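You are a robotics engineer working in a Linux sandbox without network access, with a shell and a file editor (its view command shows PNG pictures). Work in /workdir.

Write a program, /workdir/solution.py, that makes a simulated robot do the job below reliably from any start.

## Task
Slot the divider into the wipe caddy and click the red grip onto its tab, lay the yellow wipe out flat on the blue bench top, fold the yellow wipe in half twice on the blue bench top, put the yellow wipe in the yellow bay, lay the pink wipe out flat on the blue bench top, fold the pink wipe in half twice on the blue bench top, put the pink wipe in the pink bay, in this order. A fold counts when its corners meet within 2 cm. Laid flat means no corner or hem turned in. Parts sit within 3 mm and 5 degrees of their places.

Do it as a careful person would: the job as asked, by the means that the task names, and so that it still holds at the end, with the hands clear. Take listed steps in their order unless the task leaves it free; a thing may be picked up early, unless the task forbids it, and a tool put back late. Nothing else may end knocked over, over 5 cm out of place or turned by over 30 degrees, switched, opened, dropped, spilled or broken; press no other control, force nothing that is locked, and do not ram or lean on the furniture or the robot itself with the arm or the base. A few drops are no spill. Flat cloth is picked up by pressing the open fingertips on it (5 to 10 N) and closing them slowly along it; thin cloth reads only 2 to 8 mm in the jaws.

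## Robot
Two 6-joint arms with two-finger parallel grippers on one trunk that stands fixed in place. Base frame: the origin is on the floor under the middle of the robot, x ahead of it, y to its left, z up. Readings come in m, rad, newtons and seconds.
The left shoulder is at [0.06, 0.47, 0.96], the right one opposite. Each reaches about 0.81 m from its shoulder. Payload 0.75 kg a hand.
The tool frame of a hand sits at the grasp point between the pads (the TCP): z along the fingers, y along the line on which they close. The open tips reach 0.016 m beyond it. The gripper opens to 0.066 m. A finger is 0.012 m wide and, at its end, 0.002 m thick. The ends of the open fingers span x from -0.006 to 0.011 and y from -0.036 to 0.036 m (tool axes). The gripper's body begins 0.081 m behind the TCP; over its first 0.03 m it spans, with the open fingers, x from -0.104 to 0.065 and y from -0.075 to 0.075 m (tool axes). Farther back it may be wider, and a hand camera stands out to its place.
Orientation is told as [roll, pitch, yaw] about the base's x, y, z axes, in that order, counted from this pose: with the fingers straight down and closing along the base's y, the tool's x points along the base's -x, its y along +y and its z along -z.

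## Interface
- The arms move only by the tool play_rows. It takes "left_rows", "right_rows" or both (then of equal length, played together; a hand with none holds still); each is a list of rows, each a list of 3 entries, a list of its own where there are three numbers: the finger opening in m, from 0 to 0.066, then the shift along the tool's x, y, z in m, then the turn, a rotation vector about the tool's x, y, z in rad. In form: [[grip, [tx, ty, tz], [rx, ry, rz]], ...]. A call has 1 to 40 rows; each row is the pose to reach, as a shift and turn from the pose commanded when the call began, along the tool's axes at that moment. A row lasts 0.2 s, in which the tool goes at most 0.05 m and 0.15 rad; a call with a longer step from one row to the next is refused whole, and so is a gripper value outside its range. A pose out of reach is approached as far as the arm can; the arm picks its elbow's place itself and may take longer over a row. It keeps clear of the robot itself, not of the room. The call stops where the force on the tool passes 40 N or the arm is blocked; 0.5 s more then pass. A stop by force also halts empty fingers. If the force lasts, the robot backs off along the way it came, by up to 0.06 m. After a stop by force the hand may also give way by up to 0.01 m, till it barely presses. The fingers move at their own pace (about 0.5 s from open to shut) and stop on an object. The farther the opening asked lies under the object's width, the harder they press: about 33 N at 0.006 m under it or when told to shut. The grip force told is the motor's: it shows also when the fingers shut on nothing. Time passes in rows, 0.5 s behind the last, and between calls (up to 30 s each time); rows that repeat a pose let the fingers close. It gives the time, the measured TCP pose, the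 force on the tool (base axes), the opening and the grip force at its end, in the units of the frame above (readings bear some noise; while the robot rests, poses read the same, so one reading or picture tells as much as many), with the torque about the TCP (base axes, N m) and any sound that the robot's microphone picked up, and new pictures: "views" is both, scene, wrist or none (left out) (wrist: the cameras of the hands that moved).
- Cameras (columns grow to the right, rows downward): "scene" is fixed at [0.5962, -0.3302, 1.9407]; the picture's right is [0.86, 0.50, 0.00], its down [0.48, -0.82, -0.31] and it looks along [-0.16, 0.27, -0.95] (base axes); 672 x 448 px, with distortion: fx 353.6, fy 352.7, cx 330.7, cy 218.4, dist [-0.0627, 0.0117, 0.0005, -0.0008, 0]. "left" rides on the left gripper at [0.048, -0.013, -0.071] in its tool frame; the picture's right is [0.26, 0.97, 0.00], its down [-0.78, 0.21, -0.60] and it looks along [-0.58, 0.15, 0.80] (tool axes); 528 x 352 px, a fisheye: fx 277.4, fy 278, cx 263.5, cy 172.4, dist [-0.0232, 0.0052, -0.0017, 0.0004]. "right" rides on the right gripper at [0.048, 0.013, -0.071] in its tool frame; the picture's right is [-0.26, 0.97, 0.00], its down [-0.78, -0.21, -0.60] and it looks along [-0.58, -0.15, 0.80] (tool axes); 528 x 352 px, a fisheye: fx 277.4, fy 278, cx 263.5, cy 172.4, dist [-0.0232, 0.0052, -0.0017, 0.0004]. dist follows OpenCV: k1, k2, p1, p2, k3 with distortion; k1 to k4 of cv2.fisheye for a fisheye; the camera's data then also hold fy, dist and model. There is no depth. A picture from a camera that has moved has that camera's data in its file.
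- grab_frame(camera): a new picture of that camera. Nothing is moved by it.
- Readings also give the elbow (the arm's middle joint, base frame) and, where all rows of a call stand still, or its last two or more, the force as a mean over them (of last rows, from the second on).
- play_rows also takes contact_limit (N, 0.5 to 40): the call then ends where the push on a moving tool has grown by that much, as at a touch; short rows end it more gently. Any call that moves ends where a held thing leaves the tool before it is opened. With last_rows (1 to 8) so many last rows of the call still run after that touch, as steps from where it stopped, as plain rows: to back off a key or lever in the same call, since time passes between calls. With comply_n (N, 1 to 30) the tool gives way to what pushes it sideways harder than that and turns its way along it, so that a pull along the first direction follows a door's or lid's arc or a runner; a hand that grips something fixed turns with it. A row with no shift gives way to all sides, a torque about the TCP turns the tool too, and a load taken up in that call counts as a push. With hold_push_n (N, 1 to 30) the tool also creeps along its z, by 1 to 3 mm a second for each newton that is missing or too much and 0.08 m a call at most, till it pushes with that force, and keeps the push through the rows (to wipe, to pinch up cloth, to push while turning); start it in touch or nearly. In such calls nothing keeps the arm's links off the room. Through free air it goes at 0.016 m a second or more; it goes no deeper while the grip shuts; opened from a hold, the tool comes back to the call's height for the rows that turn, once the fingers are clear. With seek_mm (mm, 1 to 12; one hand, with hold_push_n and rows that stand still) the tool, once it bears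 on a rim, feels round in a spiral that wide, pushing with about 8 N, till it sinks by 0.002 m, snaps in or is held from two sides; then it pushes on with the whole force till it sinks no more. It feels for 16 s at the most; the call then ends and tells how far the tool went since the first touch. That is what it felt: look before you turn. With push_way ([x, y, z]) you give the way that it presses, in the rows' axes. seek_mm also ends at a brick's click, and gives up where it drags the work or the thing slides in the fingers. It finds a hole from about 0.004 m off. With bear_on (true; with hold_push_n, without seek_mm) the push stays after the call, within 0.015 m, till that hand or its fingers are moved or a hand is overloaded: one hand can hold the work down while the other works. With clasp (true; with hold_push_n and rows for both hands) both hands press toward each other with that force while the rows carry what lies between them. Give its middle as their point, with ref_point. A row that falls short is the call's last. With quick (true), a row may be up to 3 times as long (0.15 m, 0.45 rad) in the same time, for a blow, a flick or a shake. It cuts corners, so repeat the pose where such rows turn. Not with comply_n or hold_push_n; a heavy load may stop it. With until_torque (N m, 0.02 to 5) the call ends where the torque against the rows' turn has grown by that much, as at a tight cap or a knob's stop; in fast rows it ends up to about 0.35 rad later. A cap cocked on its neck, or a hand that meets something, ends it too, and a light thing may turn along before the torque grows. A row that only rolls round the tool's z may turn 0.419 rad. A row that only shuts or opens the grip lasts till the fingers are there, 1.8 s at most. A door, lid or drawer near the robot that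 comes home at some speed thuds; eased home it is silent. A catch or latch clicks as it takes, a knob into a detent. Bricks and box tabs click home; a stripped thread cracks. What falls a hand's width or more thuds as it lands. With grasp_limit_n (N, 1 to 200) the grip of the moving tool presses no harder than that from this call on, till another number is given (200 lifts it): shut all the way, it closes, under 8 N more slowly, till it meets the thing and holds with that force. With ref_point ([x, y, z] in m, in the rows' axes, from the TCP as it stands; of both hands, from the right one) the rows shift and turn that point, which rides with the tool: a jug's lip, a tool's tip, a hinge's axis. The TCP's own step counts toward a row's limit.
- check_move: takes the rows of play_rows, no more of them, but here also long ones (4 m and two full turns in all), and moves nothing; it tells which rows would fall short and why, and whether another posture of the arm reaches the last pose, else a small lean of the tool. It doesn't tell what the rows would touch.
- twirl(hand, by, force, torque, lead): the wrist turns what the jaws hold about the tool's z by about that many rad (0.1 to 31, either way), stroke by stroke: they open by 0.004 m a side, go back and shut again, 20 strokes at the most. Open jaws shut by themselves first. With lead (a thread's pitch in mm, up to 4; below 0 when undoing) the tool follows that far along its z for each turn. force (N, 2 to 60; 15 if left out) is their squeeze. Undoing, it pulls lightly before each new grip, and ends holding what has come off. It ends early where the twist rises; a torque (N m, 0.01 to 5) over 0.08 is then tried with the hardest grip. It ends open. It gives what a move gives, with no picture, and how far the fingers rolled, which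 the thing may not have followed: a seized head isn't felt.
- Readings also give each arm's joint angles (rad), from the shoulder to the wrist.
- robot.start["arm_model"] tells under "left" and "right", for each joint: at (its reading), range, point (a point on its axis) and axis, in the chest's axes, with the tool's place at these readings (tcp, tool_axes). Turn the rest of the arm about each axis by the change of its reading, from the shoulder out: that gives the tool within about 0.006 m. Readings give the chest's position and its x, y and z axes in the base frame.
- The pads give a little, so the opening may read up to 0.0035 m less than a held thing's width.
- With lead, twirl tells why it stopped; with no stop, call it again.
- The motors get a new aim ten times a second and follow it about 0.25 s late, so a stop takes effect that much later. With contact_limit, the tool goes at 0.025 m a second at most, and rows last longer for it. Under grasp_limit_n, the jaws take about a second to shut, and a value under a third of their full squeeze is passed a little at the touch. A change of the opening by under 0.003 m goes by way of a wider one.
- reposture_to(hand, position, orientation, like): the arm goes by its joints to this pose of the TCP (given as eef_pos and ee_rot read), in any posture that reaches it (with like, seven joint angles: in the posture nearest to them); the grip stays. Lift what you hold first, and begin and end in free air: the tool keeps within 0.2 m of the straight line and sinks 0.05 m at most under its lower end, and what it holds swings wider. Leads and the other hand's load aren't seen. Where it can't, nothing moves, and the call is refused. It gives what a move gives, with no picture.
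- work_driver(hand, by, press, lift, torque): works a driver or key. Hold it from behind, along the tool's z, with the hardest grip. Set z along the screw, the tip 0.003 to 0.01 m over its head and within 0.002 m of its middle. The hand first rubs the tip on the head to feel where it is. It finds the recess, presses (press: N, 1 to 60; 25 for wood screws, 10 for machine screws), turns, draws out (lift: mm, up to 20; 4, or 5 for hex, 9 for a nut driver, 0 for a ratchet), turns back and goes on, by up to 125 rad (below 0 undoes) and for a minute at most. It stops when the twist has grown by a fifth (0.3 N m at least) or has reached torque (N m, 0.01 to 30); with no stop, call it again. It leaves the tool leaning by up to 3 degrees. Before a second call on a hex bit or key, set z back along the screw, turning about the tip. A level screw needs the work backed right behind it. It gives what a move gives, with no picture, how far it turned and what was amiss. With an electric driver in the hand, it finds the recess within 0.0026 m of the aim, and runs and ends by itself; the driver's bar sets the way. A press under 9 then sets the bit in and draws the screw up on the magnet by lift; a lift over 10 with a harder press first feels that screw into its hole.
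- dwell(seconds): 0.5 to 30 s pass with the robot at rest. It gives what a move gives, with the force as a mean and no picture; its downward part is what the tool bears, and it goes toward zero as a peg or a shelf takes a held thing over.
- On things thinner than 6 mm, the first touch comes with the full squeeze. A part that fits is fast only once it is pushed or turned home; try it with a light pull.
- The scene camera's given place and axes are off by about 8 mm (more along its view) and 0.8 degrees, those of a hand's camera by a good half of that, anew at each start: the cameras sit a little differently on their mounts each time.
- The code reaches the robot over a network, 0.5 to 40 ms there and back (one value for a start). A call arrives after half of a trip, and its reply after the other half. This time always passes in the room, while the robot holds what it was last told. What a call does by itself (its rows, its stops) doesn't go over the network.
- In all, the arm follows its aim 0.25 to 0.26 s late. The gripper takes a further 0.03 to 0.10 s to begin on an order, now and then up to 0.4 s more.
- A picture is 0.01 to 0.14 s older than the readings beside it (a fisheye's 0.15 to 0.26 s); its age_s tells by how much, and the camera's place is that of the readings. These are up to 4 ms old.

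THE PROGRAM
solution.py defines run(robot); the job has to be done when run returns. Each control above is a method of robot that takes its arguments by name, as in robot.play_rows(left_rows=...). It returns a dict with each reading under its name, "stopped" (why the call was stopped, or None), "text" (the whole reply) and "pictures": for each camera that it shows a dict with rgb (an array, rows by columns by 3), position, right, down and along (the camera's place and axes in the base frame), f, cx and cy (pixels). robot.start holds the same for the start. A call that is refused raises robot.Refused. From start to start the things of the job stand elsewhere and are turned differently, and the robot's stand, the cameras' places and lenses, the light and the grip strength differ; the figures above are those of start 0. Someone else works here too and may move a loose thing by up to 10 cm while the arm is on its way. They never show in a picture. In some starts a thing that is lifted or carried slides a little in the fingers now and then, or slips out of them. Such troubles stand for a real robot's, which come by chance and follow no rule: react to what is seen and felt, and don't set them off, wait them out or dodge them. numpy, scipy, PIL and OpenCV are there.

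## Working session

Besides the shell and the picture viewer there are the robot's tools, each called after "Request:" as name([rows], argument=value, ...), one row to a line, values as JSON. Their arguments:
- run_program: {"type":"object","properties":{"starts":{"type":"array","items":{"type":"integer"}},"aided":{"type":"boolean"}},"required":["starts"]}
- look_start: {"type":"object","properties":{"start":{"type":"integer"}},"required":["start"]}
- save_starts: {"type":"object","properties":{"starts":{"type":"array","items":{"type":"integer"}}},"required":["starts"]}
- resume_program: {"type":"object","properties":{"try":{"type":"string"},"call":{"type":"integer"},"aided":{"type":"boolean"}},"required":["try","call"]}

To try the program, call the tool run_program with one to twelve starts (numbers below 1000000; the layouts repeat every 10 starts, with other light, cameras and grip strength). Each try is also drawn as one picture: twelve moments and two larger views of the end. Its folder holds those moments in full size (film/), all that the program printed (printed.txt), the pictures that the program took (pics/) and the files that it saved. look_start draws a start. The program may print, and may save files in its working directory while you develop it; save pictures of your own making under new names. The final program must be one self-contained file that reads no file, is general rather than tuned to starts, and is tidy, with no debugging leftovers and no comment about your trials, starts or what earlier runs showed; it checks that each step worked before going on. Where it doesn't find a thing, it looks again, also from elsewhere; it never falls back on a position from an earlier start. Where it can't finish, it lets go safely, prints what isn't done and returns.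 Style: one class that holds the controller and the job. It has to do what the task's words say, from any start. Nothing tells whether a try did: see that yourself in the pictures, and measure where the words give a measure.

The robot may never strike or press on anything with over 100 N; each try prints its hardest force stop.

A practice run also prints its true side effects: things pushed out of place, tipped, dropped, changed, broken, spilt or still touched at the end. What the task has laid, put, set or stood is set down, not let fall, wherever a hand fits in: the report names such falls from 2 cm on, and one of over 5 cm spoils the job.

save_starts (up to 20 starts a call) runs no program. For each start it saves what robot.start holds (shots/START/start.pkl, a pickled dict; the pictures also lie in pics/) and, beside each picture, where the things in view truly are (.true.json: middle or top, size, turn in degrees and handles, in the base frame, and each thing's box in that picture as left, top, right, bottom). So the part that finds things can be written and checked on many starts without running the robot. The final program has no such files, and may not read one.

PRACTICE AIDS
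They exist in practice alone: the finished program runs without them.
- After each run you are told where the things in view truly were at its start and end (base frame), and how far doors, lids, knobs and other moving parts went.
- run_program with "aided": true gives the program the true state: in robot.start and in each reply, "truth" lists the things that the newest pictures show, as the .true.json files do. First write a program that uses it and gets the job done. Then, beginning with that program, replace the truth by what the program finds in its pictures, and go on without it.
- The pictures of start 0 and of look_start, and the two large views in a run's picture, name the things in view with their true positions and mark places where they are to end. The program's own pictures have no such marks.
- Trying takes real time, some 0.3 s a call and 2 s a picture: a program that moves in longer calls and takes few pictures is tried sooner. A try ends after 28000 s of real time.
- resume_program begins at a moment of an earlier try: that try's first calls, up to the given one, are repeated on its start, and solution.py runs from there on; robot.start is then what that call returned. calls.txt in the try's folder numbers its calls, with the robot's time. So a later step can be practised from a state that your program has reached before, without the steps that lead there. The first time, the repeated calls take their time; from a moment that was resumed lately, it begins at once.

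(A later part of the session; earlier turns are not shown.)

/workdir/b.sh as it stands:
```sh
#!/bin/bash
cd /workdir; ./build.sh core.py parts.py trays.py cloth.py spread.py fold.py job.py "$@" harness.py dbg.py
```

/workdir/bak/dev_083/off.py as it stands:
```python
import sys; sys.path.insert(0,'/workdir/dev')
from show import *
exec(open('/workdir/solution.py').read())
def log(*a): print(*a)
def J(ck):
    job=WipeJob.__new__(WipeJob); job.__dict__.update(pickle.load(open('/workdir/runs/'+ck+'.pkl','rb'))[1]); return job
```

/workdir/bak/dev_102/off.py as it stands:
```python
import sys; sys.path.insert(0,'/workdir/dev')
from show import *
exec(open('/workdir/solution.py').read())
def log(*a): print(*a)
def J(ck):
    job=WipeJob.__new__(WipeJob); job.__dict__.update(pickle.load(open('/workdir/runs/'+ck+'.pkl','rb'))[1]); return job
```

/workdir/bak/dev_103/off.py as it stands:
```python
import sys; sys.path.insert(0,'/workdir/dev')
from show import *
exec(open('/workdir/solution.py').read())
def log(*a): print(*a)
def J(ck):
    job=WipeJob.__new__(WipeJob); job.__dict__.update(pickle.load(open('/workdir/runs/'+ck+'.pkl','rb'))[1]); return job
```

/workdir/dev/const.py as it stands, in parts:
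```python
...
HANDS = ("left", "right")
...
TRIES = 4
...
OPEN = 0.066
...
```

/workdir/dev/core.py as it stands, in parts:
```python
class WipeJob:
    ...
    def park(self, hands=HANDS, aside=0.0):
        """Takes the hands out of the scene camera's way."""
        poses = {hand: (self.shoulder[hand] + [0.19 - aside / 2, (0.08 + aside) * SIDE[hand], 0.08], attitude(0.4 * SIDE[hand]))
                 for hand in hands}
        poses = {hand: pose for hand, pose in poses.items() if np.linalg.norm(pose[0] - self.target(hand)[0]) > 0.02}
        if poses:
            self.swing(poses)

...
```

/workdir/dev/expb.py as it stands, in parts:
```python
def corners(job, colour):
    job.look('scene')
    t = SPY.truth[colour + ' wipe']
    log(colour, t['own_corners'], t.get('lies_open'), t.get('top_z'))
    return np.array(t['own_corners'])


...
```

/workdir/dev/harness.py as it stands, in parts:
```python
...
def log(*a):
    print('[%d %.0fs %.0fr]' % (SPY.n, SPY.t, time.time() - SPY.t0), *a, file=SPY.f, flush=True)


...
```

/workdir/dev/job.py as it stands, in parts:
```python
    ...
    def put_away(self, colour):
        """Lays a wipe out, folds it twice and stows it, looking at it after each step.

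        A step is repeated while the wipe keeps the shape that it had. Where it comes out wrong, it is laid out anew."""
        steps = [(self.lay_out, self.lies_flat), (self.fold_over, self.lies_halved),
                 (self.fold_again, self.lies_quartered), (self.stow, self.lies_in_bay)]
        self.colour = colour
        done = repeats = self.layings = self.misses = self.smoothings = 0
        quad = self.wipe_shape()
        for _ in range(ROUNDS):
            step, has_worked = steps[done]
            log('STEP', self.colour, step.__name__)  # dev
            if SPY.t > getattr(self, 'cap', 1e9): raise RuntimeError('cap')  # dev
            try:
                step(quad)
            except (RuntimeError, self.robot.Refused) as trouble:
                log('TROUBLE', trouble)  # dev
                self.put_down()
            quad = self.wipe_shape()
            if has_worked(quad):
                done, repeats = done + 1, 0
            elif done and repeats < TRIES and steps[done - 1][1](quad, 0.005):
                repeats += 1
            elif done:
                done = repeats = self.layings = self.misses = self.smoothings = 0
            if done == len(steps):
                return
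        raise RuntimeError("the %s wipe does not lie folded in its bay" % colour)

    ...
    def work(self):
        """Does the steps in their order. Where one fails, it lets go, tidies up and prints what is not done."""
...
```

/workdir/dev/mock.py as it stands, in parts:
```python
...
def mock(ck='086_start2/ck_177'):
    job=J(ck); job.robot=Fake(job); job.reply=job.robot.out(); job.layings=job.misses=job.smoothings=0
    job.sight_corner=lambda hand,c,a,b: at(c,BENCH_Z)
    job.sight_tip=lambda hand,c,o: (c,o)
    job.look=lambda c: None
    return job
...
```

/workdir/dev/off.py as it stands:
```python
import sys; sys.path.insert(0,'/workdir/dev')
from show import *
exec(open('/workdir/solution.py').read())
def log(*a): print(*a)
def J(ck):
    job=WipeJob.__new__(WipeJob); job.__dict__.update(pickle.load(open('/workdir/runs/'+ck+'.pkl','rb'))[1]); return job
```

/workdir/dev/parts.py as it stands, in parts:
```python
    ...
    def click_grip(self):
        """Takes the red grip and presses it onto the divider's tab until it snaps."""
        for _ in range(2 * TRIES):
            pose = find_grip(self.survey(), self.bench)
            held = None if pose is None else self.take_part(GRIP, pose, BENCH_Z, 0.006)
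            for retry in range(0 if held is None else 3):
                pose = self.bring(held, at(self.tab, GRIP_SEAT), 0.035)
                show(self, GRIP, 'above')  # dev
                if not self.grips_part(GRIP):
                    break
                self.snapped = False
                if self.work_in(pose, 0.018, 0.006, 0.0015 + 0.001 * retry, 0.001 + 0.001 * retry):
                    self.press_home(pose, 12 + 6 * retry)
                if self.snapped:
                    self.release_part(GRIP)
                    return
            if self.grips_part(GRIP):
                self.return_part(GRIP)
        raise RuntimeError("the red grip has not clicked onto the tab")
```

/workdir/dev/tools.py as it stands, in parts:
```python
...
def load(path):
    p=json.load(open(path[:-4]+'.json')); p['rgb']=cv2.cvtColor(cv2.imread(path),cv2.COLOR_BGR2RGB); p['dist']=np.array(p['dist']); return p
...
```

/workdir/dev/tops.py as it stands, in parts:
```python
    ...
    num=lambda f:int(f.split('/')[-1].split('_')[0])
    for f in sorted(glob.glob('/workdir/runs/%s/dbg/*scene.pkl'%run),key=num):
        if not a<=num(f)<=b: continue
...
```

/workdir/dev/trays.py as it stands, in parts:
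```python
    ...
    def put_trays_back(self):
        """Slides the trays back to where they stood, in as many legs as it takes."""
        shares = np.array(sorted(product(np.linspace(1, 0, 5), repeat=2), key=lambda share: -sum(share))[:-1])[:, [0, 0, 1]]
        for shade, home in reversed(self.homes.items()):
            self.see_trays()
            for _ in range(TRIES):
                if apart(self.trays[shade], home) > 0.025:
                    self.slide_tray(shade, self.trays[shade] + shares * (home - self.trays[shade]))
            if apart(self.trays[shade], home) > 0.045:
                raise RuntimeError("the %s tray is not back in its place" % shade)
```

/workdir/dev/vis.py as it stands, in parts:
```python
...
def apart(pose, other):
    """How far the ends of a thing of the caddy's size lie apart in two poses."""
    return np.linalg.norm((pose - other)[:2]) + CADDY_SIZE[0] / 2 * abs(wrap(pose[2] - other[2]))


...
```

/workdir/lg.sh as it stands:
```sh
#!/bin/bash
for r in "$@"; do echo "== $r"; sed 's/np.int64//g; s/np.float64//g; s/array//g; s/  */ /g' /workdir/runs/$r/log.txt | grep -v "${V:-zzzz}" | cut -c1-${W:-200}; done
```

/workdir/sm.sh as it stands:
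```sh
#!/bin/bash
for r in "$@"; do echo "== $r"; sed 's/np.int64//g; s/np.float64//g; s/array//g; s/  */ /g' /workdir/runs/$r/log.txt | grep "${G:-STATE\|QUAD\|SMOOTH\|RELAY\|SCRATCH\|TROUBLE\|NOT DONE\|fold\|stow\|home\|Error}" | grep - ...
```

```bash
cd /workdir && cat > /tmp/t4.py <<'EOF'
exec(open('/workdir/dev/mock.py').read())
import glob,time
seen=set()
for d in sorted(glob.glob('/workdir/runs/*_start*'))[::-1]:
    L=int(d.split('start')[-1].split('_')[0])%10
    if L in seen: continue
    cks=sorted(glob.glob(d+'/ck_*.pkl'),key=lambda f:int(f.split('_')[-1][:-4]))
    if not cks: continue
    st=pickle.load(open(cks[-1],'rb'))[1]
    if not st.get('homes'): continue
    seen.add(L)
    job=mock(cks[-1].split('runs/')[1][:-4])
    v=D(sorted(glob.glob(d+'/dbg/*scene.pkl'))[-1]); v.yellow[:]=False; v.pink[:]=False
    job.look=lambda c: v; job.see_trays=lambda: None
    job.grip={h:OPEN for h in HANDS}; job.park()
    print('==',d,job.homes,job.trays); t=time.time()
    try: job.put_trays_back()
    except RuntimeError as e: print('FAIL',e)
    print(job.trays, 'cpu %.1f'%(time.time()-t))
EOF
python3 /tmp/t4.py 2>&1 | grep -v '^rim' | sed 's/array//g; s/  */ /g' | cut -c1-220; grep -h "tray " runs/103_start9/log.txt | cut -c1-200
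```

```text
== /workdir/runs/103_start9 {'black': ([ 0.646 , 0.04 , -0.2793])} {'white': ([ 0.356 , 0.4733, -1.2915]), 'black': ([0.7137, 0.1118, 1.5708])}
tray black [0.7137 0.1118 1.5708] [0.646 0.04 1.1083] left 0.5
tray black [0.646 0.04 1.1083] [0.646 0.04 0.7614] left 0.75
tray black [0.646 0.04 0.7614] [ 0.646 0.04 -0.2793] left 0.5
{'white': ([ 0.356 , 0.4733, -1.2915]), 'black': ([ 0.646 , 0.04 , -0.2793])} cpu 0.3
== /workdir/runs/103_start7 {'black': ([ 0.6669, 0.2996, -1.4661])} {'white': ([ 0.3542, 0.4279, -1.501 ]), 'black': ([ 0.6716, 0.3001, -1.4661])}
{'white': ([ 0.3542, 0.4279, -1.501 ]), 'black': ([ 0.6716, 0.3001, -1.4661])} cpu 0.0
== /workdir/runs/103_start0 {'white': ([0.3426, 0.3488, 1.5359])} {'white': ([0.3424, 0.3647, 1.5359]), 'black': ([ 0.5989, 0.415 , -1.501 ])}
{'white': ([0.3424, 0.3647, 1.5359]), 'black': ([ 0.5989, 0.415 , -1.501 ])} cpu 0.0
== /workdir/runs/102_start2 {'black': ([ 0.4729, 0.0995, -0.1745])} {'white': ([0.3993, 0.4802, 1.3614]), 'black': ([ 0.7301, 0.1143, -1.5708])}
tray black [ 0.7301 0.1143 -1.5708] [ 0.4729 0.0995 -0.1745] left 0.5
{'white': ([0.3993, 0.4802, 1.3614]), 'black': ([ 0.4729, 0.0995, -0.1745])} cpu 0.1
== /workdir/runs/086_start8 {'black': ([0.6334, 0.4297, 1.4661])} {'white': ([ 0.3933, 0.5466, -1.5708]), 'black': ([0.6344, 0.4583, 1.4661])}
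tray black [0.6344 0.4583 1.4661] [0.6334 0.4297 1.4661] left 0.0
{'white': ([ 0.3933, 0.5466, -1.5708]), 'black': ([0.6334, 0.4297, 1.4661])} cpu 0.1
== /workdir/runs/084_start1 {'black': ([0.4995, 0.0572, 0.6632])} {'white': ([ 0.3433, 0.4087, -1.3963]), 'black': ([0.7084, 0.0546, 1.5708])}
tray black [0.7084 0.0546 1.5708] [0.4995 0.0572 0.6632] left 0.5
{'white': ([ 0.3433, 0.4087, -1.3963]), 'black': ([0.4995, 0.0572, 0.6632])} cpu 0.1
== /workdir/runs/050_start6 {'black': ([ 0.5823, 0.3055, -1.5708])} {'white': ([ 0.3489, 0.4268, -1.5359]), 'black': ([ 0.5814, 0.3524, -1.5708])}
tray black [ 0.5814 0.3524 -1.5708] [ 0.5823 0.3055 -1.5708] left 0.0
{'white': ([ 0.3489, 0.4268, -1.5359]), 'black': ([ 0.5823, 0.3055, -1.5708])} cpu 0.1
[80 145s 213r] tray black [ 0.646   0.04   -0.2793] [0.566  0.12   1.5705] left 0.5
[93 169s 245r] tray black [0.5651 0.1188 1.5359] [0.7151 0.1188 1.5705] left 0.25
[595 1061s 3138r] tray black [0.7118 0.1118 1.5708] [0.6789 0.0759 1.5708] left 0.25
[608 1081s 3170r] tray black [0.6884 0.0827 1.6057] [0.6778 0.072  1.6057] left 0.25
[621 1100s 3201r] tray black [0.6835 0.0758 1.6057] [0.6741 0.0668 1.6057] left 0.25
[634 1120s 3231r] tray black [0.6818 0.0731 1.6406] [0.6728 0.0648 1.6406] left 0.25
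[646 1140s 3265r] NOT DONE putting the trays back the black tray is not back in its place
```

```bash
cd /workdir && python3 - <<'EOF'
def sub(f,a,b,n=1):
    s=open(f).read(); assert s.count(a)>=1,(f,a); open(f,'w').write(s.replace(a,b) if n==0 else s.replace(a,b,n))
sub('/workdir/dev/trays.py','''            for _ in range(TRIES):
                if apart(self.trays[shade], home) > 0.025:''','''            for _ in range(2 * TRIES):
                if apart(self.trays[shade], home) > 0.025:''')
sub('/workdir/dev/job.py','''            if has_worked(quad):
                done, repeats = done + 1, 0
''','''            log('CHECK', has_worked.__name__, bool(has_worked(quad)))  # dev
            if getattr(self, 'force', 0) and done and not has_worked(quad) and (has_worked(quad, 0.015) if done < 3 else quad is not None and quad.corners[:, 1].mean() < self.wall):  # dev
                log('FORCED'); has_worked = lambda q: True  # dev
            if has_worked(quad):
                done, repeats = done + 1, 0
''')
EOF
cat > cmd.txt <<'EOF'
job.cap = 1000
job.force = 1
job.work()
EOF
./b.sh; python3 /tmp/t2.py >/dev/null
```

```text
(no output)
```

Request:
run_program(starts=[5,7,4,3], aided=true)

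```text
start 5: the program ran to its end; ended at 1039 s after 538 calls; force stops 0; side effects: none; picture: runs/104_start5/film.png
truly, at the start (base frame, m): divider middle [0.63, -0.44, 0.779], turned 34.0 degrees; red grip middle [0.361, -0.435, 0.751], turned 133.0 degrees; yellow wipe middle [0.391, 0.406, 0.762], its own corners [[0.371, 0.518, 0.746], [0.389, 0.42, 0.745], [0.492, 0.326, 0.758], [0.316, 0.428, 0.752]], 20% lying open; blue bench top top [0.56, 0.05, 0.74], turned -90.0 degrees; yellow bay top [0.405, -0.25, 0.744], turned -90.0 degrees; pink wipe middle [0.609, 0.416, 0.765], its own corners [[0.639, 0.484, 0.742], [0.581, 0.417, 0.741], [0.596, 0.285, 0.742], [0.723, 0.435, 0.743]], 25% lying open; pink bay top [0.605, -0.25, 0.744], turned -90.0 degrees; white wash tray middle [0.404, 0.373, 0.752], turned -93.0 degrees; black wash tray middle [0.715, 0.304, 0.752], turned -81.0 degrees
truly, at the end (base frame, m): divider middle [0.504, -0.249, 0.777], turned 90.0 degrees; red grip middle [0.504, -0.249, 0.807], turned -90.0 degrees; yellow wipe middle [0.408, -0.259, 0.749], its own corners [[0.478, -0.335, 0.759], [0.471, -0.316, 0.754], [0.479, -0.318, 0.746], [0.479, -0.316, 0.745]], 27% lying open; blue bench top top [0.56, 0.05, 0.74], turned -90.0 degrees; yellow bay top [0.405, -0.25, 0.744], turned -90.0 degrees; pink wipe middle [0.425, 0.052, 0.743], its own corners [[0.275, -0.082, 0.766], [0.297, 0.18, 0.75], [0.582, 0.194, 0.742], [0.511, -0.051, 0.741]], 90% lying open; pink bay top [0.605, -0.25, 0.744], turned -90.0 degrees; white wash tray middle [0.404, 0.373, 0.752], turned -93.0 degrees
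Not done: folding and stowing the pink wipe (cap).

start 7: the program ran to its end; ended at 1052 s after 573 calls; force stops 0; side effects: none; picture: runs/104_start7/film.png
truly, at the start (base frame, m): divider middle [0.628, -0.429, 0.779], turned 9.0 degrees; red grip middle [0.444, -0.522, 0.751], turned 74.0 degrees; yellow wipe middle [0.341, 0.409, 0.764], its own corners [[0.316, 0.518, 0.745], [0.33, 0.421, 0.745], [0.439, 0.32, 0.774], [0.283, 0.446, 0.745]], 21% lying open; blue bench top top [0.51, 0.05, 0.74], turned -90.0 degrees; yellow bay top [0.355, -0.25, 0.744], turned -90.0 degrees; pink wipe middle [0.558, 0.413, 0.764], its own corners [[0.588, 0.489, 0.741], [0.534, 0.406, 0.741], [0.537, 0.286, 0.741], [0.667, 0.435, 0.759]], 24% lying open; pink bay top [0.555, -0.25, 0.744], turned -90.0 degrees; white wash tray middle [0.35, 0.426, 0.752], turned -85.0 degrees; black wash tray middle [0.67, 0.303, 0.752], turned -83.0 degrees
truly, at the end (base frame, m): divider middle [0.455, -0.249, 0.777], turned 90.0 degrees; red grip middle [0.455, -0.249, 0.807], turned 90.0 degrees; yellow wipe middle [0.445, 0.003, 0.743], its own corners [[0.302, -0.086, 0.744], [0.323, -0.061, 0.746], [0.597, -0.042, 0.741], [0.583, -0.072, 0.741]], 54% lying open; blue bench top top [0.51, 0.05, 0.74], turned -90.0 degrees; yellow bay top [0.355, -0.25, 0.744], turned -90.0 degrees; pink wipe middle [0.553, 0.395, 0.758], its own corners [[0.59, 0.473, 0.741], [0.525, 0.405, 0.741], [0.541, 0.256, 0.741], [0.655, 0.412, 0.758]], 25% lying open; pink bay top [0.555, -0.25, 0.744], turned -90.0 degrees; white wash tray middle [0.369, 0.426, 0.752], turned -88.0 degrees
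Not done: folding and stowing the yellow wipe, folding and stowing the pink wipe (cap).

start 4: the program ran to its end; ended at 1053 s after 539 calls; force stops 0; side effects: none; picture: runs/104_start4/film.png
truly, at the start (base frame, m): divider middle [0.583, -0.476, 0.779], turned 24.0 degrees; red grip middle [0.46, -0.543, 0.751], turned 81.0 degrees; yellow wipe middle [0.291, 0.361, 0.766], its own corners [[0.277, 0.479, 0.746], [0.281, 0.367, 0.745], [0.388, 0.265, 0.748], [0.232, 0.394, 0.745]], 19% lying open; blue bench top top [0.46, 0.0, 0.74], turned -90.0 degrees; yellow bay top [0.305, -0.3, 0.744], turned -90.0 degrees; pink wipe middle [0.518, 0.361, 0.763], its own corners [[0.546, 0.45, 0.747], [0.479, 0.368, 0.745], [0.459, 0.247, 0.767], [0.62, 0.361, 0.752]], 26% lying open; pink bay top [0.505, -0.3, 0.744], turned -90.0 degrees; wipe caddy middle [0.405, -0.3, 0.76], turned -90.0 degrees; black wash tray middle [0.54, 0.304, 0.752], turned -78.0 degrees; white wash tray middle [0.296, 0.408, 0.752], turned -92.0 degrees; divider rest middle [0.583, -0.476, 0.752], turned 24.0 degrees
truly, at the end (base frame, m): divider middle [0.405, -0.299, 0.777], turned 90.0 degrees; red grip middle [0.405, -0.299, 0.807], turned -90.0 degrees; yellow wipe middle [0.26, -0.218, 0.764], its own corners [[0.357, -0.361, 0.748], [0.199, -0.187, 0.761], [0.188, -0.131, 0.744], [0.289, -0.184, 0.751]], 31% lying open; blue bench top top [0.46, 0.0, 0.74], turned -90.0 degrees; yellow bay top [0.305, -0.3, 0.744], turned -90.0 degrees; pink wipe middle [0.501, 0.36, 0.761], its own corners [[0.507, 0.445, 0.743], [0.461, 0.355, 0.745], [0.476, 0.239, 0.764], [0.602, 0.398, 0.75]], 27% lying open; pink bay top [0.505, -0.3, 0.744], turned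 -90.0 degrees; white wash tray middle [0.296, 0.41, 0.752], turned -93.0 degrees; wipe caddy middle [0.405, -0.3, 0.76], turned -90.0 degrees; divider rest middle [0.583, -0.476, 0.752], turned 24.0 degrees
Not done: folding and stowing the yellow wipe, folding and stowing the pink wipe (cap).

start 3: the program ran to its end; ended at 1219 s after 648 calls; force stops 0; side effects: none; picture: runs/104_start3/film.png
truly, at the start (base frame, m): divider middle [0.585, -0.442, 0.779], turned 3.0 degrees; red grip middle [0.467, -0.509, 0.751], turned -137.0 degrees; yellow wipe middle [0.337, 0.394, 0.761], its own corners [[0.308, 0.498, 0.745], [0.342, 0.421, 0.745], [0.436, 0.345, 0.774], [0.25, 0.382, 0.745]], 28% lying open; blue bench top top [0.51, 0.05, 0.74], turned -90.0 degrees; yellow bay top [0.355, -0.25, 0.744], turned -90.0 degrees; pink wipe middle [0.569, 0.413, 0.765], its own corners [[0.592, 0.491, 0.742], [0.534, 0.413, 0.741], [0.508, 0.288, 0.745], [0.679, 0.44, 0.755]], 29% lying open; pink bay top [0.555, -0.25, 0.744], turned -90.0 degrees; white wash tray middle [0.34, 0.378, 0.752], turned -99.0 degrees; wipe caddy middle [0.455, -0.25, 0.76], turned -90.0 degrees; black wash tray middle [0.593, 0.298, 0.752], turned -84.0 degrees
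truly, at the end (base frame, m): divider middle [0.455, -0.25, 0.777], turned 90.0 degrees; red grip middle [0.455, -0.25, 0.807], turned -90.0 degrees; yellow wipe middle [0.42, 0.05, 0.742], its own corners [[0.546, -0.108, 0.743], [0.546, 0.159, 0.741], [0.284, 0.195, 0.749], [0.281, -0.075, 0.741]], 94% lying open; blue bench top top [0.51, 0.05, 0.74], turned -90.0 degrees; yellow bay top [0.355, -0.25, 0.744], turned -90.0 degrees; pink wipe middle [0.574, 0.442, 0.763], its own corners [[0.59, 0.523, 0.743], [0.537, 0.464, 0.741], [0.511, 0.316, 0.745], [0.698, 0.466, 0.746]], 33% lying open; pink bay top [0.555, -0.25, 0.744], turned -90.0 degrees; white wash tray middle [0.34, 0.379, 0.752], turned -99.0 degrees
Not done: folding and stowing the yellow wipe, folding and stowing the pink wipe (cap).
```

```bash
cd /workdir && G='STATE\|QUAD\|SMOOTH\|RELAY\|SCRATCH\|TROUBLE\|FORCED\|STEP\|CHECK.*True' W=250 ./sm.sh 104_start5 104_start7 | sed 's/yellow //; s/open //'
```

```text
== 104_start5

[80 144s] [[371,518,6],[389,420,5],[492,326,18],[316,428,12]] 0.2 top 51 sides [106,100,140,204] | ([[370,324],[478,294],[371,550],[337,416]],sides,[112,277,139,97],gaps,[9,6,41,12],bends,[2,20,14,1])
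[80 144s] SCRATCH
[144 264s] [[299,-82,13],[575,-72,3],[576,221,1],[295,190,11]] 0.96 top 21 sides [272,276,293,283] | ([[299,-77],[575,-74],[577,219],[286,198]],sides,[276,292,292,275],gaps,[5,4,6,10],bends,[2,2,2,2])
[144 264s] SMOOTH
[156 285s] [[267,-80,5],[553,-67,3],[551,219,1],[271,197,12]] 0.97 top 12 sides [277,286,286,281] | ([[266,-88],[550,-68],[550,214],[266,201]],sides,[285,283,285,288],gaps,[8,2,4,4],bends,[3,2,2,3])
[156 285s] CHECK lies_flat True
[156 285s] STEP fold_over
[160 294s] TROUBLE the wipe's corner is not where it was
[167 309s] [[267,-80,5],[553,-67,3],[551,219,1],[271,197,12]] 0.97 top 12 sides [277,286,286,281] | ([[266,-88],[550,-68],[551,214],[266,201]],sides,[284,283,285,288],gaps,[8,2,4,5],bends,[3,2,2,2])
[167 309s] STEP fold_over
[171 317s] TROUBLE the wipe's corner is not where it was
[178 333s] [[267,-80,5],[553,-67,3],[551,219,1],[271,197,12]] 0.97 top 12 sides [277,286,286,281] | ([[266,-88],[550,-68],[550,214],[266,201]],sides,[285,282,285,288],gaps,[8,2,4,5],bends,[3,2,2,2])
[178 333s] STEP fold_over
[182 340s] TROUBLE the wipe's corner is not where it was
[189 356s] [[267,-80,5],[553,-67,3],[551,219,1],[271,197,12]] 0.97 top 12 sides [277,286,286,281] | ([[266,-88],[550,-68],[550,214],[266,201]],sides,[284,283,285,288],gaps,[8,2,4,5],bends,[3,2,2,3])
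[189 356s] STEP fold_over
[193 364s] TROUBLE the wipe's corner is not where it was
[200 379s] [[267,-80,5],[553,-67,3],[551,219,1],[271,197,12]] 0.97 top 12 sides [277,286,286,281] | ([[266,-88],[550,-68],[550,214],[266,201]],sides,[285,283,285,288],gaps,[8,2,4,5],bends,[3,2,2,3])
[200 379s] STEP fold_over
[204 387s] TROUBLE the wipe's corner is not where it was
[211 402s] [[267,-80,5],[553,-67,3],[551,219,1],[271,197,12]] 0.97 top 12 sides [277,286,286,281] | ([[266,-88],[550,-68],[551,214],[266,201]],sides,[284,283,285,288],gaps,[8,2,4,5],bends,[3,2,2,3])
[211 402s] SMOOTH
[223 424s] [[250,-75,2],[541,-66,3],[541,223,1],[261,206,11]] 0.96 top 11 sides [281,291,289,281] | ([[248,-80],[539,-66],[543,218],[252,211]],sides,[291,284,290,290],gaps,[2,3,5,7],bends,[2,3,3,2])
[239 446s] RELAY
[246 465s] [[581,-91,6],[298,-77,8],[287,203,5],[578,198,1]] 0.98 top 9 sides [289,283,280,291] | ([[286,-90],[578,-92],[573,193],[286,201]],sides,[292,285,287,291],gaps,[12,3,0,5],bends,[2,2,2,2])
[246 465s] SMOOTH
[258 486s] [[569,-85,6],[285,-70,9],[276,212,6],[569,204,1]] 1.0 top 9 sides [289,284,282,293] | ([[276,-83],[566,-87],[565,201],[276,209]],sides,[290,288,290,292],gaps,[11,3,1,3],bends,[2,2,2,2])
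[258 486s] CHECK lies_flat True
[258 486s] STEP fold_over
[285 528s] [[500,-98,4],[492,-86,4],[493,195,8],[493,195,1]] 0.52 top 18 sides [293,14,281,7] | ([[354,-102],[496,-102],[491,195],[346,189]],sides,[142,297,145,291],gaps,[3,5,4,5],bends,[2,3,2,2])
[285 528s] CHECK lies_halved True
[285 528s] STEP fold_again
[295 553s] [[306,-81,3],[318,-73,5],[597,-68,8],[597,-67,1]] 0.5 top 17 sides [291,15,279,7] | ([[305,-81],[595,-69],[590,75],[298,62]],sides,[291,144,292,143],gaps,[4,3,5,3],bends,[2,2,3,1])
[295 553s] STEP fold_again
[326 592s] [[532,-92,29],[533,-77,18],[528,-99,7],[528,-98,1]] 0.26 top 29 sides [29,19,25,6] xy 23 3d 29 | ([[393,-108],[541,-99],[531,45],[382,38]],sides,[148,144,149,146],gaps,[2,12,8,6],bends,[1,1,1,2])
[332 606s] [[534,-102,16],[532,-80,9],[529,-99,6],[529,-98,1]] 0.26 top 20 sides [16,23,19,5] xy 22 3d 23 | ([[393,-108],[544,-99],[531,45],[383,38]],sides,[151,144,148,146],gaps,[2,12,8,5],bends,[2,1,1,2])
[332 606s] CHECK lies_quartered True
[332 606s] STEP stow
[340 627s] [[351,-117,17],[370,-108,11],[351,-111,6],[352,-111,1]] 0.26 top 21 sides [17,22,20,5] xy 21 3d 22 | ([[359,-129],[487,-61],[427,74],[295,8]],sides,[144,147,146,151],gaps,[13,7,7,2],bends,[1,1,1,1])
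[340 627s] STEP stow
[357 670s] [[474,-331,22],[469,-315,19],[475,-318,6],[475,-316,5]] 0.26 top 28 sides [23,17,15,2] xy 17 3d 23 | ([[335,-334],[469,-326],[487,-174],[331,-180]],sides,[134,154,156,154],gaps,[3,0,26,4],bends,[2,19,1,1])
[363 681s] [[478,-335,19],[471,-316,14],[479,-318,6],[479,-316,5]] 0.27 top 24 sides [24,21,11,2] xy 20 3d 24 | ([[338,-336],[475,-328],[486,-172],[332,-183]],sides,[137,156,155,153],gaps,[3,2,25,5],bends,[1,18,2,1])
[363 681s] CHECK lies_in_bay True
[364 681s] pink [[639,484,2],[581,417,1],[596,285,2],[723,435,3]] 0.25 top 62 sides [97,89,133,197] | None
[364 681s] SCRATCH
[444 851s] pink [[282,-89,17],[285,200,1],[576,192,6],[510,-50,1]] 0.95 top 17 sides [232,289,291,251] | ([[268,-94],[551,-94],[573,187],[284,196]],sides,[283,282,289,290],gaps,[13,31,2,4],bends,[15,17,2,3])
[450 862s] TROUBLE the fingers have met something
[457 878s] pink [[282,-89,17],[285,200,1],[576,192,6],[510,-50,1]] 0.95 top 17 sides [232,289,291,251] | ([[268,-94],[551,-94],[573,187],[284,196]],sides,[283,282,289,290],gaps,[13,31,2,4],bends,[15,18,2,3])
[463 889s] TROUBLE the fingers have met something
[470 905s] pink [[282,-89,17],[285,200,1],[576,192,6],[510,-50,1]] 0.95 top 17 sides [232,289,291,251] | ([[268,-94],[551,-94],[573,187],[284,196]],sides,[283,282,289,290],gaps,[13,32,2,4],bends,[15,17,2,3])
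[470 905s] SCRATCH
[532 1032s] pink [[275,-82,26],[297,180,10],[582,194,2],[511,-51,1]] 0.9 top 32 sides [239,263,285,255] | ([[286,-77],[549,-99],[582,191],[291,190]],sides,[264,292,291,267],gaps,[3,33,6,10],bends,[18,20,2,3])

== 104_start7

[93 164s] [[316,518,5],[330,421,5],[439,320,34],[283,446,5]] 0.21 top 78 sides [79,98,151,203] | None
[93 164s] SCRATCH
[155 289s] [[573,198,1],[292,167,11],[286,-64,3],[572,-94,3]] 0.92 top 18 sides [292,283,231,288] | ([[289,-79],[568,-105],[569,196],[280,178]],sides,[280,301,290,257],gaps,[3,14,5,15],bends,[8,2,2,3])
[171 310s] RELAY
[178 329s] [[286,202,16],[569,197,7],[582,-83,15],[289,-86,8]] 0.98 top 16 sides [288,283,280,293] | ([[285,-92],[578,-84],[568,204],[280,203]],sides,[293,288,288,295],gaps,[8,6,11,5],bends,[4,3,3,2])
[178 329s] SMOOTH
[200 364s] [[269,207,10],[554,209,1],[578,-76,4],[285,-83,5]] 0.99 top 10 sides [290,285,286,293] | ([[285,-87],[573,-74],[555,217],[264,206]],sides,[288,291,292,293],gaps,[4,2,16,6],bends,[3,3,4,2])
[215 385s] RELAY
[222 404s] [[573,212,1],[291,187,13],[288,-90,3],[580,-80,1]] 1.0 top 13 sides [292,283,277,292] | ([[286,-96],[576,-81],[569,211],[276,196]],sides,[291,291,293,292],gaps,[9,4,6,17],bends,[2,2,4,1])
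[222 404s] SMOOTH
[234 425s] [[560,221,1],[276,196,11],[277,-86,1],[571,-70,1]] 0.99 top 12 sides [291,285,282,294] | ([[275,-91],[567,-71],[555,219],[264,202]],sides,[292,290,292,293],gaps,[6,5,6,12],bends,[2,2,3,2])
[234 425s] CHECK lies_flat True
[234 425s] STEP fold_over
[261 466s] [[511,227,1],[497,222,13],[502,-63,10],[499,-68,1]] 0.52 top 18 sides [295,19,285,11] | ([[352,-68],[496,-71],[504,227],[360,230]],sides,[144,298,144,298],gaps,[9,4,7,2],bends,[2,3,2,3])
[261 466s] CHECK lies_halved True
[261 466s] STEP fold_again
[271 492s] [[597,-66,1],[591,-52,14],[314,-84,9],[310,-81,1]] 0.51 top 18 sides [287,20,279,9] | ([[305,-80],[594,-65],[583,81],[290,64]],sides,[290,146,294,145],gaps,[4,5,3,6],bends,[4,2,3,2])
[271 492s] STEP fold_again
[313 539s] [[542,-81,1],[542,-72,7],[583,-61,8],[554,-60,16]] 0.28 top 46 sides [28,11,42,30] xy 46 3d 46 | ([[405,-94],[575,-76],[561,68],[396,55]],sides,[170,145,165,150],gaps,[7,16,18,3],bends,[10,5,4,2])
[314 539s] [[542,-81,1],[542,-72,7],[583,-61,8],[554,-60,16]] 0.28 top 46 sides [28,11,42,30] xy 46 3d 46 | ([[405,-94],[575,-76],[561,69],[396,55]],sides,[170,145,165,149],gaps,[7,16,18,3],bends,[10,4,4,2])
[314 539s] SCRATCH
[392 717s] [[267,-57,1],[298,170,12],[573,191,1],[283,194,9]] 0.51 top 28 sides [252,229,276,290] | None
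[392 717s] SCRATCH
[480 887s] [[270,-97,14],[525,-92,1],[572,190,4],[283,177,9]] 0.86 top 22 sides [274,255,286,289] | ([[278,-70],[528,-98],[567,186],[278,180]],sides,[251,286,289,249],gaps,[3,10,6,5],bends,[4,2,5,2])
[495 908s] RELAY
[502 927s] [[577,-99,7],[294,-78,8],[293,198,8],[582,188,1]] 0.99 top 11 sides [287,284,276,289] | ([[281,-91],[571,-99],[576,190],[288,202]],sides,[290,289,287,293],gaps,[11,3,7,8],bends,[4,2,3,2])
[502 927s] SMOOTH
[514 949s] [[569,-99,8],[283,-80,9],[280,205,5],[571,187,1]] 0.99 top 10 sides [286,287,285,292] | ([[273,-92],[564,-99],[564,188],[276,202]],sides,[291,288,288,294],gaps,[9,4,6,4],bends,[4,2,4,2])
[514 949s] CHECK lies_flat True
[514 949s] STEP fold_over
[541 989s] [[532,-105,5],[507,-83,6],[492,193,1],[523,177,1]] 0.54 top 16 sides [282,33,276,35] | ([[376,-113],[526,-104],[513,193],[355,183]],sides,[150,298,159,297],gaps,[8,4,17,8],bends,[2,2,4,4])
[541 989s] FORCED
[541 989s] STEP fold_again
[551 1015s] [[302,-86,4],[323,-61,6],[597,-42,1],[583,-72,1]] 0.54 top 16 sides [281,33,275,33] | ([[299,-86],[597,-70],[577,89],[291,70]],sides,[299,161,287,156],gaps,[5,19,8,8],bends,[4,7,5,1])
```

```bash
cd /workdir && G='STATE\|QUAD\|SMOOTH\|RELAY\|SCRATCH\|TROUBLE\|FORCED\|STEP\|CHECK.*True' W=250 ./sm.sh 104_start4 104_start3 | sed 's/yellow //; s/open //'
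```

```text
== 104_start4

[87 166s] [[272,480,6],[275,368,5],[380,263,8],[224,395,5]] 0.19 top 85 sides [98,112,149,204] | None
[87 166s] SCRATCH
[153 290s] [[574,160,3],[293,145,10],[271,-127,13],[298,142,6]] 0.53 top 20 sides [277,281,273,270] | None
[153 290s] SCRATCH
[226 427s] TROUBLE the move was stopped
[234 448s] [[440,44,17],[351,62,42],[407,92,2],[343,86,34]] 0.19 top 42 sides [107,94,75,72] | None
[234 448s] SCRATCH
[284 561s] TROUBLE the move was stopped
[292 582s] [[325,-7,5],[385,117,9],[513,24,3],[462,8,2]] 0.24 top 73 sides [138,138,158,53] | None
[292 582s] SCRATCH
[353 708s] [[581,120,1],[533,-140,1],[273,-116,21],[297,128,12]] 0.9 top 23 sides [284,264,262,245] | ([[284,-117],[540,-163],[584,130],[293,135]],sides,[260,297,291,251],gaps,[6,15,18,7],bends,[7,6,5,2])
[367 729s] RELAY
[374 747s] [[293,146,15],[296,-114,12],[569,-146,15],[577,130,1]] 0.97 top 15 sides [285,260,275,276] | ([[281,-137],[566,-158],[577,129],[290,148]],sides,[285,288,287,285],gaps,[16,10,6,7],bends,[2,2,2,2])
[374 747s] SMOOTH
[396 781s] [[276,173,12],[289,-96,14],[562,-119,7],[557,160,1]] 0.97 top 14 sides [282,269,274,279] | ([[277,-113],[561,-124],[566,167],[276,171]],sides,[285,290,290,284],gaps,[13,7,11,4],bends,[2,2,2,2])
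[396 781s] CHECK lies_flat True
[396 781s] STEP fold_over
[423 821s] [[513,175,5],[497,-99,4],[499,-103,2],[475,178,1]] 0.49 top 23 sides [38,274,5,282] | ([[352,-103],[491,-107],[511,188],[365,179]],sides,[139,296,146,281],gaps,[3,3,15,2],bends,[1,3,6,6])
[423 821s] CHECK lies_halved True
[423 821s] STEP fold_again
[433 847s] [[591,-79,1],[316,-98,4],[312,-101,2],[586,-40,1]] 0.5 top 23 sides [39,276,5,281] | ([[308,-99],[602,-79],[574,63],[296,40]],sides,[295,145,279,140],gaps,[4,16,1,2],bends,[3,8,5,1])
[433 847s] STEP fold_again
[463 898s] [[541,-105,1],[496,-90,26],[455,-82,31],[538,-68,1]] 0.26 top 35 sides [37,54,42,89] xy 89 3d 94 | ([[404,-114],[551,-106],[529,43],[388,30]],sides,[147,150,141,145],gaps,[4,14,1,4],bends,[2,7,2,1])
[469 912s] [[548,-103,1],[500,-92,25],[457,-82,31],[539,-68,1]] 0.26 top 35 sides [36,55,45,88] xy 93 3d 98 | ([[406,-115],[552,-106],[529,43],[388,28]],sides,[147,151,142,145],gaps,[5,11,2,5],bends,[2,7,1,3])
[469 912s] CHECK lies_quartered True
[469 912s] STEP stow
[477 932s] [[351,-166,1],[343,-114,13],[332,-70,27],[382,-146,1]] 0.27 top 37 sides [37,54,47,95] xy 98 3d 101 | ([[352,-176],[484,-102],[424,26],[294,-39]],sides,[151,142,145,149],gaps,[12,1,5,4],bends,[8,2,1,1])
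[477 932s] STEP stow
[494 977s] [[357,-361,8],[199,-187,21],[188,-131,4],[289,-184,11]] 0.31 top 70 sides [190,235,60,114] | None
[495 977s] [[357,-361,8],[199,-187,21],[188,-131,4],[289,-184,11]] 0.31 top 70 sides [190,235,60,114] | None
[495 977s] SCRATCH
[500 987s] TROUBLE the fingers have met something
[507 999s] [[357,-361,8],[199,-187,21],[188,-131,4],[289,-184,11]] 0.31 top 70 sides [190,235,60,114] | None
[507 999s] SCRATCH
[512 1008s] TROUBLE the fingers have met something
[519 1020s] [[357,-361,8],[199,-187,21],[188,-131,4],[289,-184,11]] 0.31 top 70 sides [190,235,60,114] | None

== 104_start3

[86 152s] [[308,498,5],[342,421,5],[436,345,34],[250,382,5]] 0.28 top 61 sides [130,84,124,192] | None
[86 152s] SCRATCH
[163 333s] [[238,-35,12],[299,129,11],[567,111,4],[496,-83,6]] 0.73 top 20 sides [262,175,269,207] | ([[257,-17],[489,-84],[575,154],[283,190]],sides,[242,253,294,208],gaps,[8,3,13,22],bends,[2,2,11,6])
[178 353s] RELAY
[185 372s] [[575,-66,7],[506,148,1],[263,201,5],[282,-72,1]] 0.89 top 14 sides [293,225,249,274] | ([[279,-73],[571,-65],[548,187],[277,213]],sides,[291,253,272,286],gaps,[6,2,28,12],bends,[2,12,19,13])
[202 395s] RELAY
[209 414s] [[287,-93,7],[566,-85,13],[584,196,7],[296,198,8]] 0.97 top 13 sides [291,279,282,288] | ([[286,-96],[575,-93],[582,187],[296,195]],sides,[288,280,286,292],gaps,[3,9,3,2],bends,[3,2,3,3])
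[209 414s] SMOOTH
[231 448s] [[285,-91,10],[562,-86,15],[577,201,7],[287,199,8]] 0.96 top 15 sides [290,277,288,290] | ([[284,-93],[564,-89],[574,193],[285,195]],sides,[280,283,289,288],gaps,[2,6,3,2],bends,[2,1,3,2])
[231 448s] CHECK lies_flat True
[231 448s] STEP fold_over
[258 487s] [[487,-78,7],[488,-77,5],[519,213,1],[519,203,16]] 0.5 top 16 sides [283,2,292,18] | ([[339,-66],[483,-79],[516,207],[375,226]],sides,[144,288,142,294],gaps,[4,3,3,4],bends,[2,1,1,2])
[258 487s] CHECK lies_halved True
[258 487s] STEP fold_again
[268 513s] [[310,-82,8],[311,-83,6],[599,-57,1],[590,-59,16]] 0.5 top 16 sides [281,2,289,18] | ([[306,-83],[591,-60],[583,82],[293,62]],sides,[286,142,291,145],gaps,[2,2,7,5],bends,[1,2,3,1])
[268 513s] STEP fold_again
[314 569s] [[499,-55,37],[503,-45,27],[524,-71,1],[520,-76,4]] 0.23 top 37 sides [44,15,42,7] xy 35 3d 47 | ([[390,-80],[527,-71],[510,69],[393,68]],sides,[137,141,117,148],gaps,[5,7,4,6],bends,[3,2,1,1])
[315 569s] [[499,-55,37],[503,-45,27],[524,-71,1],[520,-76,4]] 0.23 top 37 sides [44,15,42,7] xy 35 3d 47 | ([[390,-80],[528,-71],[510,68],[393,68]],sides,[138,140,117,148],gaps,[5,7,3,7],bends,[3,1,2,2])
[315 569s] SCRATCH
[411 778s] [[284,-88,3],[290,177,11],[576,196,2],[543,-97,12]] 0.9 top 18 sides [259,265,287,295] | ([[290,-63],[546,-99],[578,193],[279,191]],sides,[259,294,300,254],gaps,[5,9,10,21],bends,[2,4,3,7])
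[427 800s] RELAY
[434 818s] [[586,-94,4],[550,171,1],[286,194,8],[293,-96,9]] 0.99 top 9 sides [293,267,265,290] | ([[289,-99],[581,-93],[571,197],[283,191]],sides,[292,290,288,289],gaps,[4,4,20,3],bends,[2,2,1,1])
[434 818s] SMOOTH
[456 853s] [[579,-82,1],[537,185,1],[270,199,4],[288,-91,7]] 0.99 top 10 sides [291,270,267,291] | ([[286,-92],[574,-78],[559,211],[267,198]],sides,[288,289,292,290],gaps,[2,2,20,6],bends,[3,1,3,1])
[473 878s] TROUBLE the wipe is not in the fingers
[481 901s] [[510,121,17],[310,115,11],[387,137,1],[467,89,1]] 0.36 top 44 sides [56,200,81,93] | None
[481 901s] SCRATCH
[566 1061s] [[546,-108,3],[546,159,1],[284,195,9],[281,-75,1]] 0.94 top 16 sides [267,267,265,270] | ([[267,-80],[544,-106],[572,183],[287,198]],sides,[278,290,286,279],gaps,[5,4,23,7],bends,[4,3,5,2])
```

```bash
cd /workdir && for r in 104_start5:295:333 104_start7:271:314 104_start4:433:470 104_start3:268:315; do IFS=: read n a b <<< "$r"; V='CHECK\|QUAD\|STATE' W=210 ./lg.sh $n | awk -v a=$a -v b=$b '/^==/{print;next} {n=substr($1,2)+0; if(n>=a&&n<=b)print}' | sed 's/ [0-9]*r\]/]/; s/, /,/g'; done; cat dev/multi.py
```

```text
== 104_start5
[295 553s] STEP yellow fold_again
[299 562s] corner right 1 0 truth (0,[2,-1,3])
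[300 564s] down {'right': ([0.7,-1.5,0.3],(0.0))}
[302 567s] STOP stopped in row 5 (right hand): the held thing left the tool; the commanded pose is now the measured one
[304 570s] pinched [0.0022]
[305 570s] held [[-4,-4,6],[7,9,15],[278,-2,-6],[278,-1,-14]]
[306 570s] corner left 1 -4 truth (1,[24,-117,30])
[307 572s] down {'left': ([3.1,0.1,1.5],(0.48))}
[310 576s] pinched [0.0015]
[312 578s] at {'left': 0.215,'right': 0.215} 0.0022 [[-12,1,6],[6,6,15],[211,-31,-117],[211,-30,-124]]
[313 578s] corner left 16 -15 truth (3,[-14,-144,1])
[315 580s] at {'right': 0.145,'left': 0.132} 0.0022 [[-13,10,9],[6,5,18],[126,-29,-91],[126,-28,-99]]
[317 582s] at {'right': 0.098,'left': 0.078} 0.002 [[-11,18,10],[5,6,19],[80,-28,-59],[80,-27,-67]]
[319 582s] lower {'left': (0.14550000000000005),'right': (0.14350000000000004)} {'left': (0.0),'right': (0.0)}
[321 584s] at {'right': 0.07600000000000001,'left': 0.056} 0.002 [[-10,20,10],[6,6,18],[58,-27,-13],[58,-26,-21]]
[324 588s] folded [[4,6,29],[5,21,18],[0,-1,7],[0,0,1]] xy 23 3d 29 top 29
[329 600s] patted {'right': [-0.3,4.6,1.6]}
[332 606s] STEP yellow stow
== 104_start7
[271 492s] STEP yellow fold_again
[275 500s] corner right 1 4 truth (3,[6,4,1])
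[276 502s] down {'right': ([-1.4,-1.0,1.2],(0.0))}
[279 512s] pinched [0.0019]
[280 512s] held [[282,6,-14],[276,20,-2],[-4,-8,3],[-4,-8,-6]]
[281 512s] corner left 3 -10 truth (2,[23,-134,18])
[282 513s] down {'left': ([-0.6,0.3,1.2],(0.48))}
[285 518s] pinched [0.0017]
[287 520s] at {'left': 0.215,'right': 0.215} 0.0019 [[222,-11,-124],[216,2,-112],[-4,-1,5],[-3,0,-4]]
[288 520s] corner left 7 -4 truth (1,[7,-137,13])
[290 522s] at {'right': 0.145,'left': 0.132} 0.0017 [[145,-18,-99],[139,-5,-87],[-7,5,7],[-6,4,-2]]
[292 524s] at {'right': 0.098,'left': 0.078} 0.0015 [[98,-22,-67],[92,-9,-55],[-7,8,7],[-6,7,-2]]
[294 524s] lower {'left': (0.16100000000000006),'right': (0.16300000000000006)} {'left': (0.02),'right': (0.02)}
[296 526s] at {'left': (0.057999999999999996),'right': (0.078)} 0.0015 [[78,-24,-67],[72,-11,-55],[-7,7,6],[-6,6,-3]]
[298 526s] lower {'left': (0.15650000000000006),'right': (0.15700000000000006)} {'left': (0.017999999999999995),'right': (0.02)}
[300 527s] at {'left': (0.04),'right': (0.057999999999999996)} 0.0015 [[58,-25,-67],[52,-12,-55],[-6,8,5],[-5,7,-3]]
[302 527s] lower {'left': (0.14450000000000005),'right': (0.15500000000000005)} {'left': (0.0),'right': (0.016000000000000125)}
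[304 528s] at {'left': (0.04),'right': (0.04199999999999987)} 0.0015 [[43,-27,-67],[38,-14,-54],[-7,8,6],[-6,7,-3]]
[306 528s] lower {'left': (0.14100000000000004),'right': (0.15875000000000006)} {'left': (0.0),'right': (0.00199999999999987)}
[308 530s] at {'left': (0.018000000000000002),'right': (0.019999999999999872)} 0.0015 [[22,-29,-21],[19,-17,-10],[-11,6,2],[-9,6,-6]]
[311 534s] folded [[0,0,1],[0,9,7],[41,20,8],[12,21,16]] xy 46 3d 46 top 46
[314 539s] STEP yellow lay_out
[314 539s] edges []
[314 539s] SCRATCH
== 104_start4
[433 847s] STEP yellow fold_again
[437 855s] corner right 3 2 truth (2,[7,0,2])
[438 856s] down {'right': ([0.8,-1.9,-0.7],(0.0))}
[441 866s] pinched [0.0027]
[442 866s] held [[271,7,-14],[2,-4,13],[-2,-9,7],[268,46,-14]]
[443 866s] corner left 6 -4 truth (1,[28,-127,28])
[444 868s] down {'left': ([0.7,1.7,2.1],(0.48))}
[447 872s] pinched [0.0017]
[449 874s] at {'left': 0.215,'right': 0.215} 0.0027 [[223,-16,-124],[3,-1,13],[-5,-3,7],[221,21,-124]]
[450 874s] corner left 7 0 truth (3,[9,-114,1])
[452 877s] at {'right': 0.145,'left': 0.132} 0.0025 [[146,-22,-99],[2,2,14],[-7,4,9],[144,14,-99]]
[454 878s] at {'right': 0.098,'left': 0.078} 0.0025 [[99,-26,-67],[0,2,14],[-7,8,9],[97,10,-67]]
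[456 878s] lower {'left': (0.14675000000000005),'right': (0.14675000000000005)} {'left': (0.0),'right': (0.0)}
[458 880s] at {'right': 0.07600000000000001,'left': 0.056} 0.0025 [[78,-28,-21],[1,5,14],[-6,11,9],[76,9,-21]]
[461 893s] folded [[0,0,1],[-44,17,30],[-86,24,32],[-3,37,1]] xy 89 3d 95 top 35
[466 906s] patted {'right': [-4.2,2.9,-3.0]}
[469 912s] STEP yellow stow
== 104_start3
[268 513s] STEP yellow fold_again
[272 521s] corner right -1 0 truth (0,[3,1,8])
[273 522s] down {'right': ([0.3,-1.5,0.7],(0.0))}
[276 528s] pinched [0.0025]
[277 528s] held [[-10,-16,7],[-6,-12,2],[275,9,-14],[265,8,2]]
[278 528s] corner left 10 -12 truth (1,[27,-130,17])
[279 530s] down {'left': ([-0.2,1.5,1.3],(0.48))}
[282 534s] pinched [0.0017]
[284 536s] at {'left': 0.215,'right': 0.215} 0.0025 [[-12,-1,9],[-8,-1,4],[205,-2,-124],[195,-2,-108]]
[285 536s] corner left -8 11 truth (3,[0,-143,16])
[287 538s] at {'right': 0.145,'left': 0.132} 0.0022 [[-15,9,11],[-12,7,6],[144,-10,-99],[134,-10,-84]]
[289 540s] at {'right': 0.098,'left': 0.078} 0.0022 [[-13,15,11],[-10,12,6],[97,-17,-67],[87,-18,-52]]
[291 540s] lower {'left': (0.13525000000000004),'right': (0.14950000000000005)} {'left': (0.0),'right': (0.0050000000000001155)}
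[293 541s] at {'left': (0.078),'right': (0.09299999999999989)} 0.0022 [[-13,15,11],[-10,12,6],[92,-18,-67],[82,-19,-52]]
[295 541s] lower {'left': (0.13550000000000004),'right': (0.15350000000000005)} {'left': (0.0),'right': (0.013000000000000123)}
[297 543s] at {'left': (0.078),'right': (0.07999999999999977)} 0.0022 [[-15,16,11],[-12,13,6],[79,-19,-67],[69,-20,-52]]
[299 543s] lower {'left': (0.13550000000000004),'right': (0.15350000000000005)} {'left': (0.0),'right': (0.013000000000000123)}
[301 544s] at {'left': (0.078),'right': (0.06699999999999964)} 0.0022 [[-16,16,11],[-13,14,6],[67,-21,-67],[57,-22,-52]]
[303 544s] lower {'left': (0.13250000000000003),'right': (0.15125000000000005)} {'left': (0.0),'right': (0.008500000000000119)}
[305 545s] at {'left': (0.078),'right': (0.058499999999999525)} 0.0022 [[-17,18,11],[-14,16,6],[58,-22,-67],[49,-22,-51]]
[307 545s] lower {'left': (0.13075000000000003),'right': (0.14950000000000005)} {'left': (0.0),'right': (0.0050000000000001155)}
[309 547s] at {'left': (0.056),'right': (0.03149999999999941)} 0.0022 [[-19,19,11],[-16,17,6],[31,-26,-21],[25,-30,-10]]
[312 564s] folded [[-25,16,37],[-21,26,27],[0,0,1],[-4,-5,4]] xy 35 3d 47 top 37
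[315 569s] STEP yellow lay_out
[315 569s] edges []
[315 569s] SCRATCH
import sys; sys.path.insert(0,'/workdir/dev')
from show import *
# multi.py cols scale cam first[-last] runs... ; rows = runs
cols,scale,cam=int(sys.argv[1]),float(sys.argv[2]),sys.argv[3]
a,b=(sys.argv[4].split('-')+['99999'])[:2]
ims=[]
for run in sys.argv[5:]:
    for f in sorted(glob.glob('/workdir/runs/%s/dbg/*.pkl'%run),key=lambda f:int(f.split('/')[-1].split('_')[0])):
        n,c=f.split('/')[-1][:-4].split('_',1)
        if c not in cam.split(',') or not int(a)<=int(n)<=int(b): continue
        v=D(f); im=bgr(v).copy()
        if os.environ.get('T'):
            for col in os.environ['T'].split(','):
                t=v.d['truth'].get(col+' wipe')
                for k,p in enumerate(t['own_corners']): cv2.circle(im,tuple(np.int32(project(v,np.array(p))).tolist()),6,[(0,0,255),(0,255,0),(255,0,0),(255,255,255)][k],1)
        if os.environ.get('C'):
            x0,x1,y0,y1=map(int,os.environ['C'].split(',')); im=im[y0:y1,x0:x1].copy()
        if os.environ.get('F'): im=im[::-1,::-1].copy()
        text(im,run.split('start')[1]+':'+n); ims.append(im)
mont(ims,cols,'/workdir/v/m.png',scale)
```

```bash
cd /workdir && F=1 T=yellow python3 dev/multi.py 4 0.75 right,left 275-311 104_start7; cp v/m.png v/a.png; F=1 T=yellow python3 dev/multi.py 4 0.75 right,left 437-461 104_start4; cp v/m.png v/b.png; F=1 T=yellow python3 dev/multi.py 4 0.75 right,left 272-312 104_start3; cp v/m.png v/c.png
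```

```text
(no output)
```

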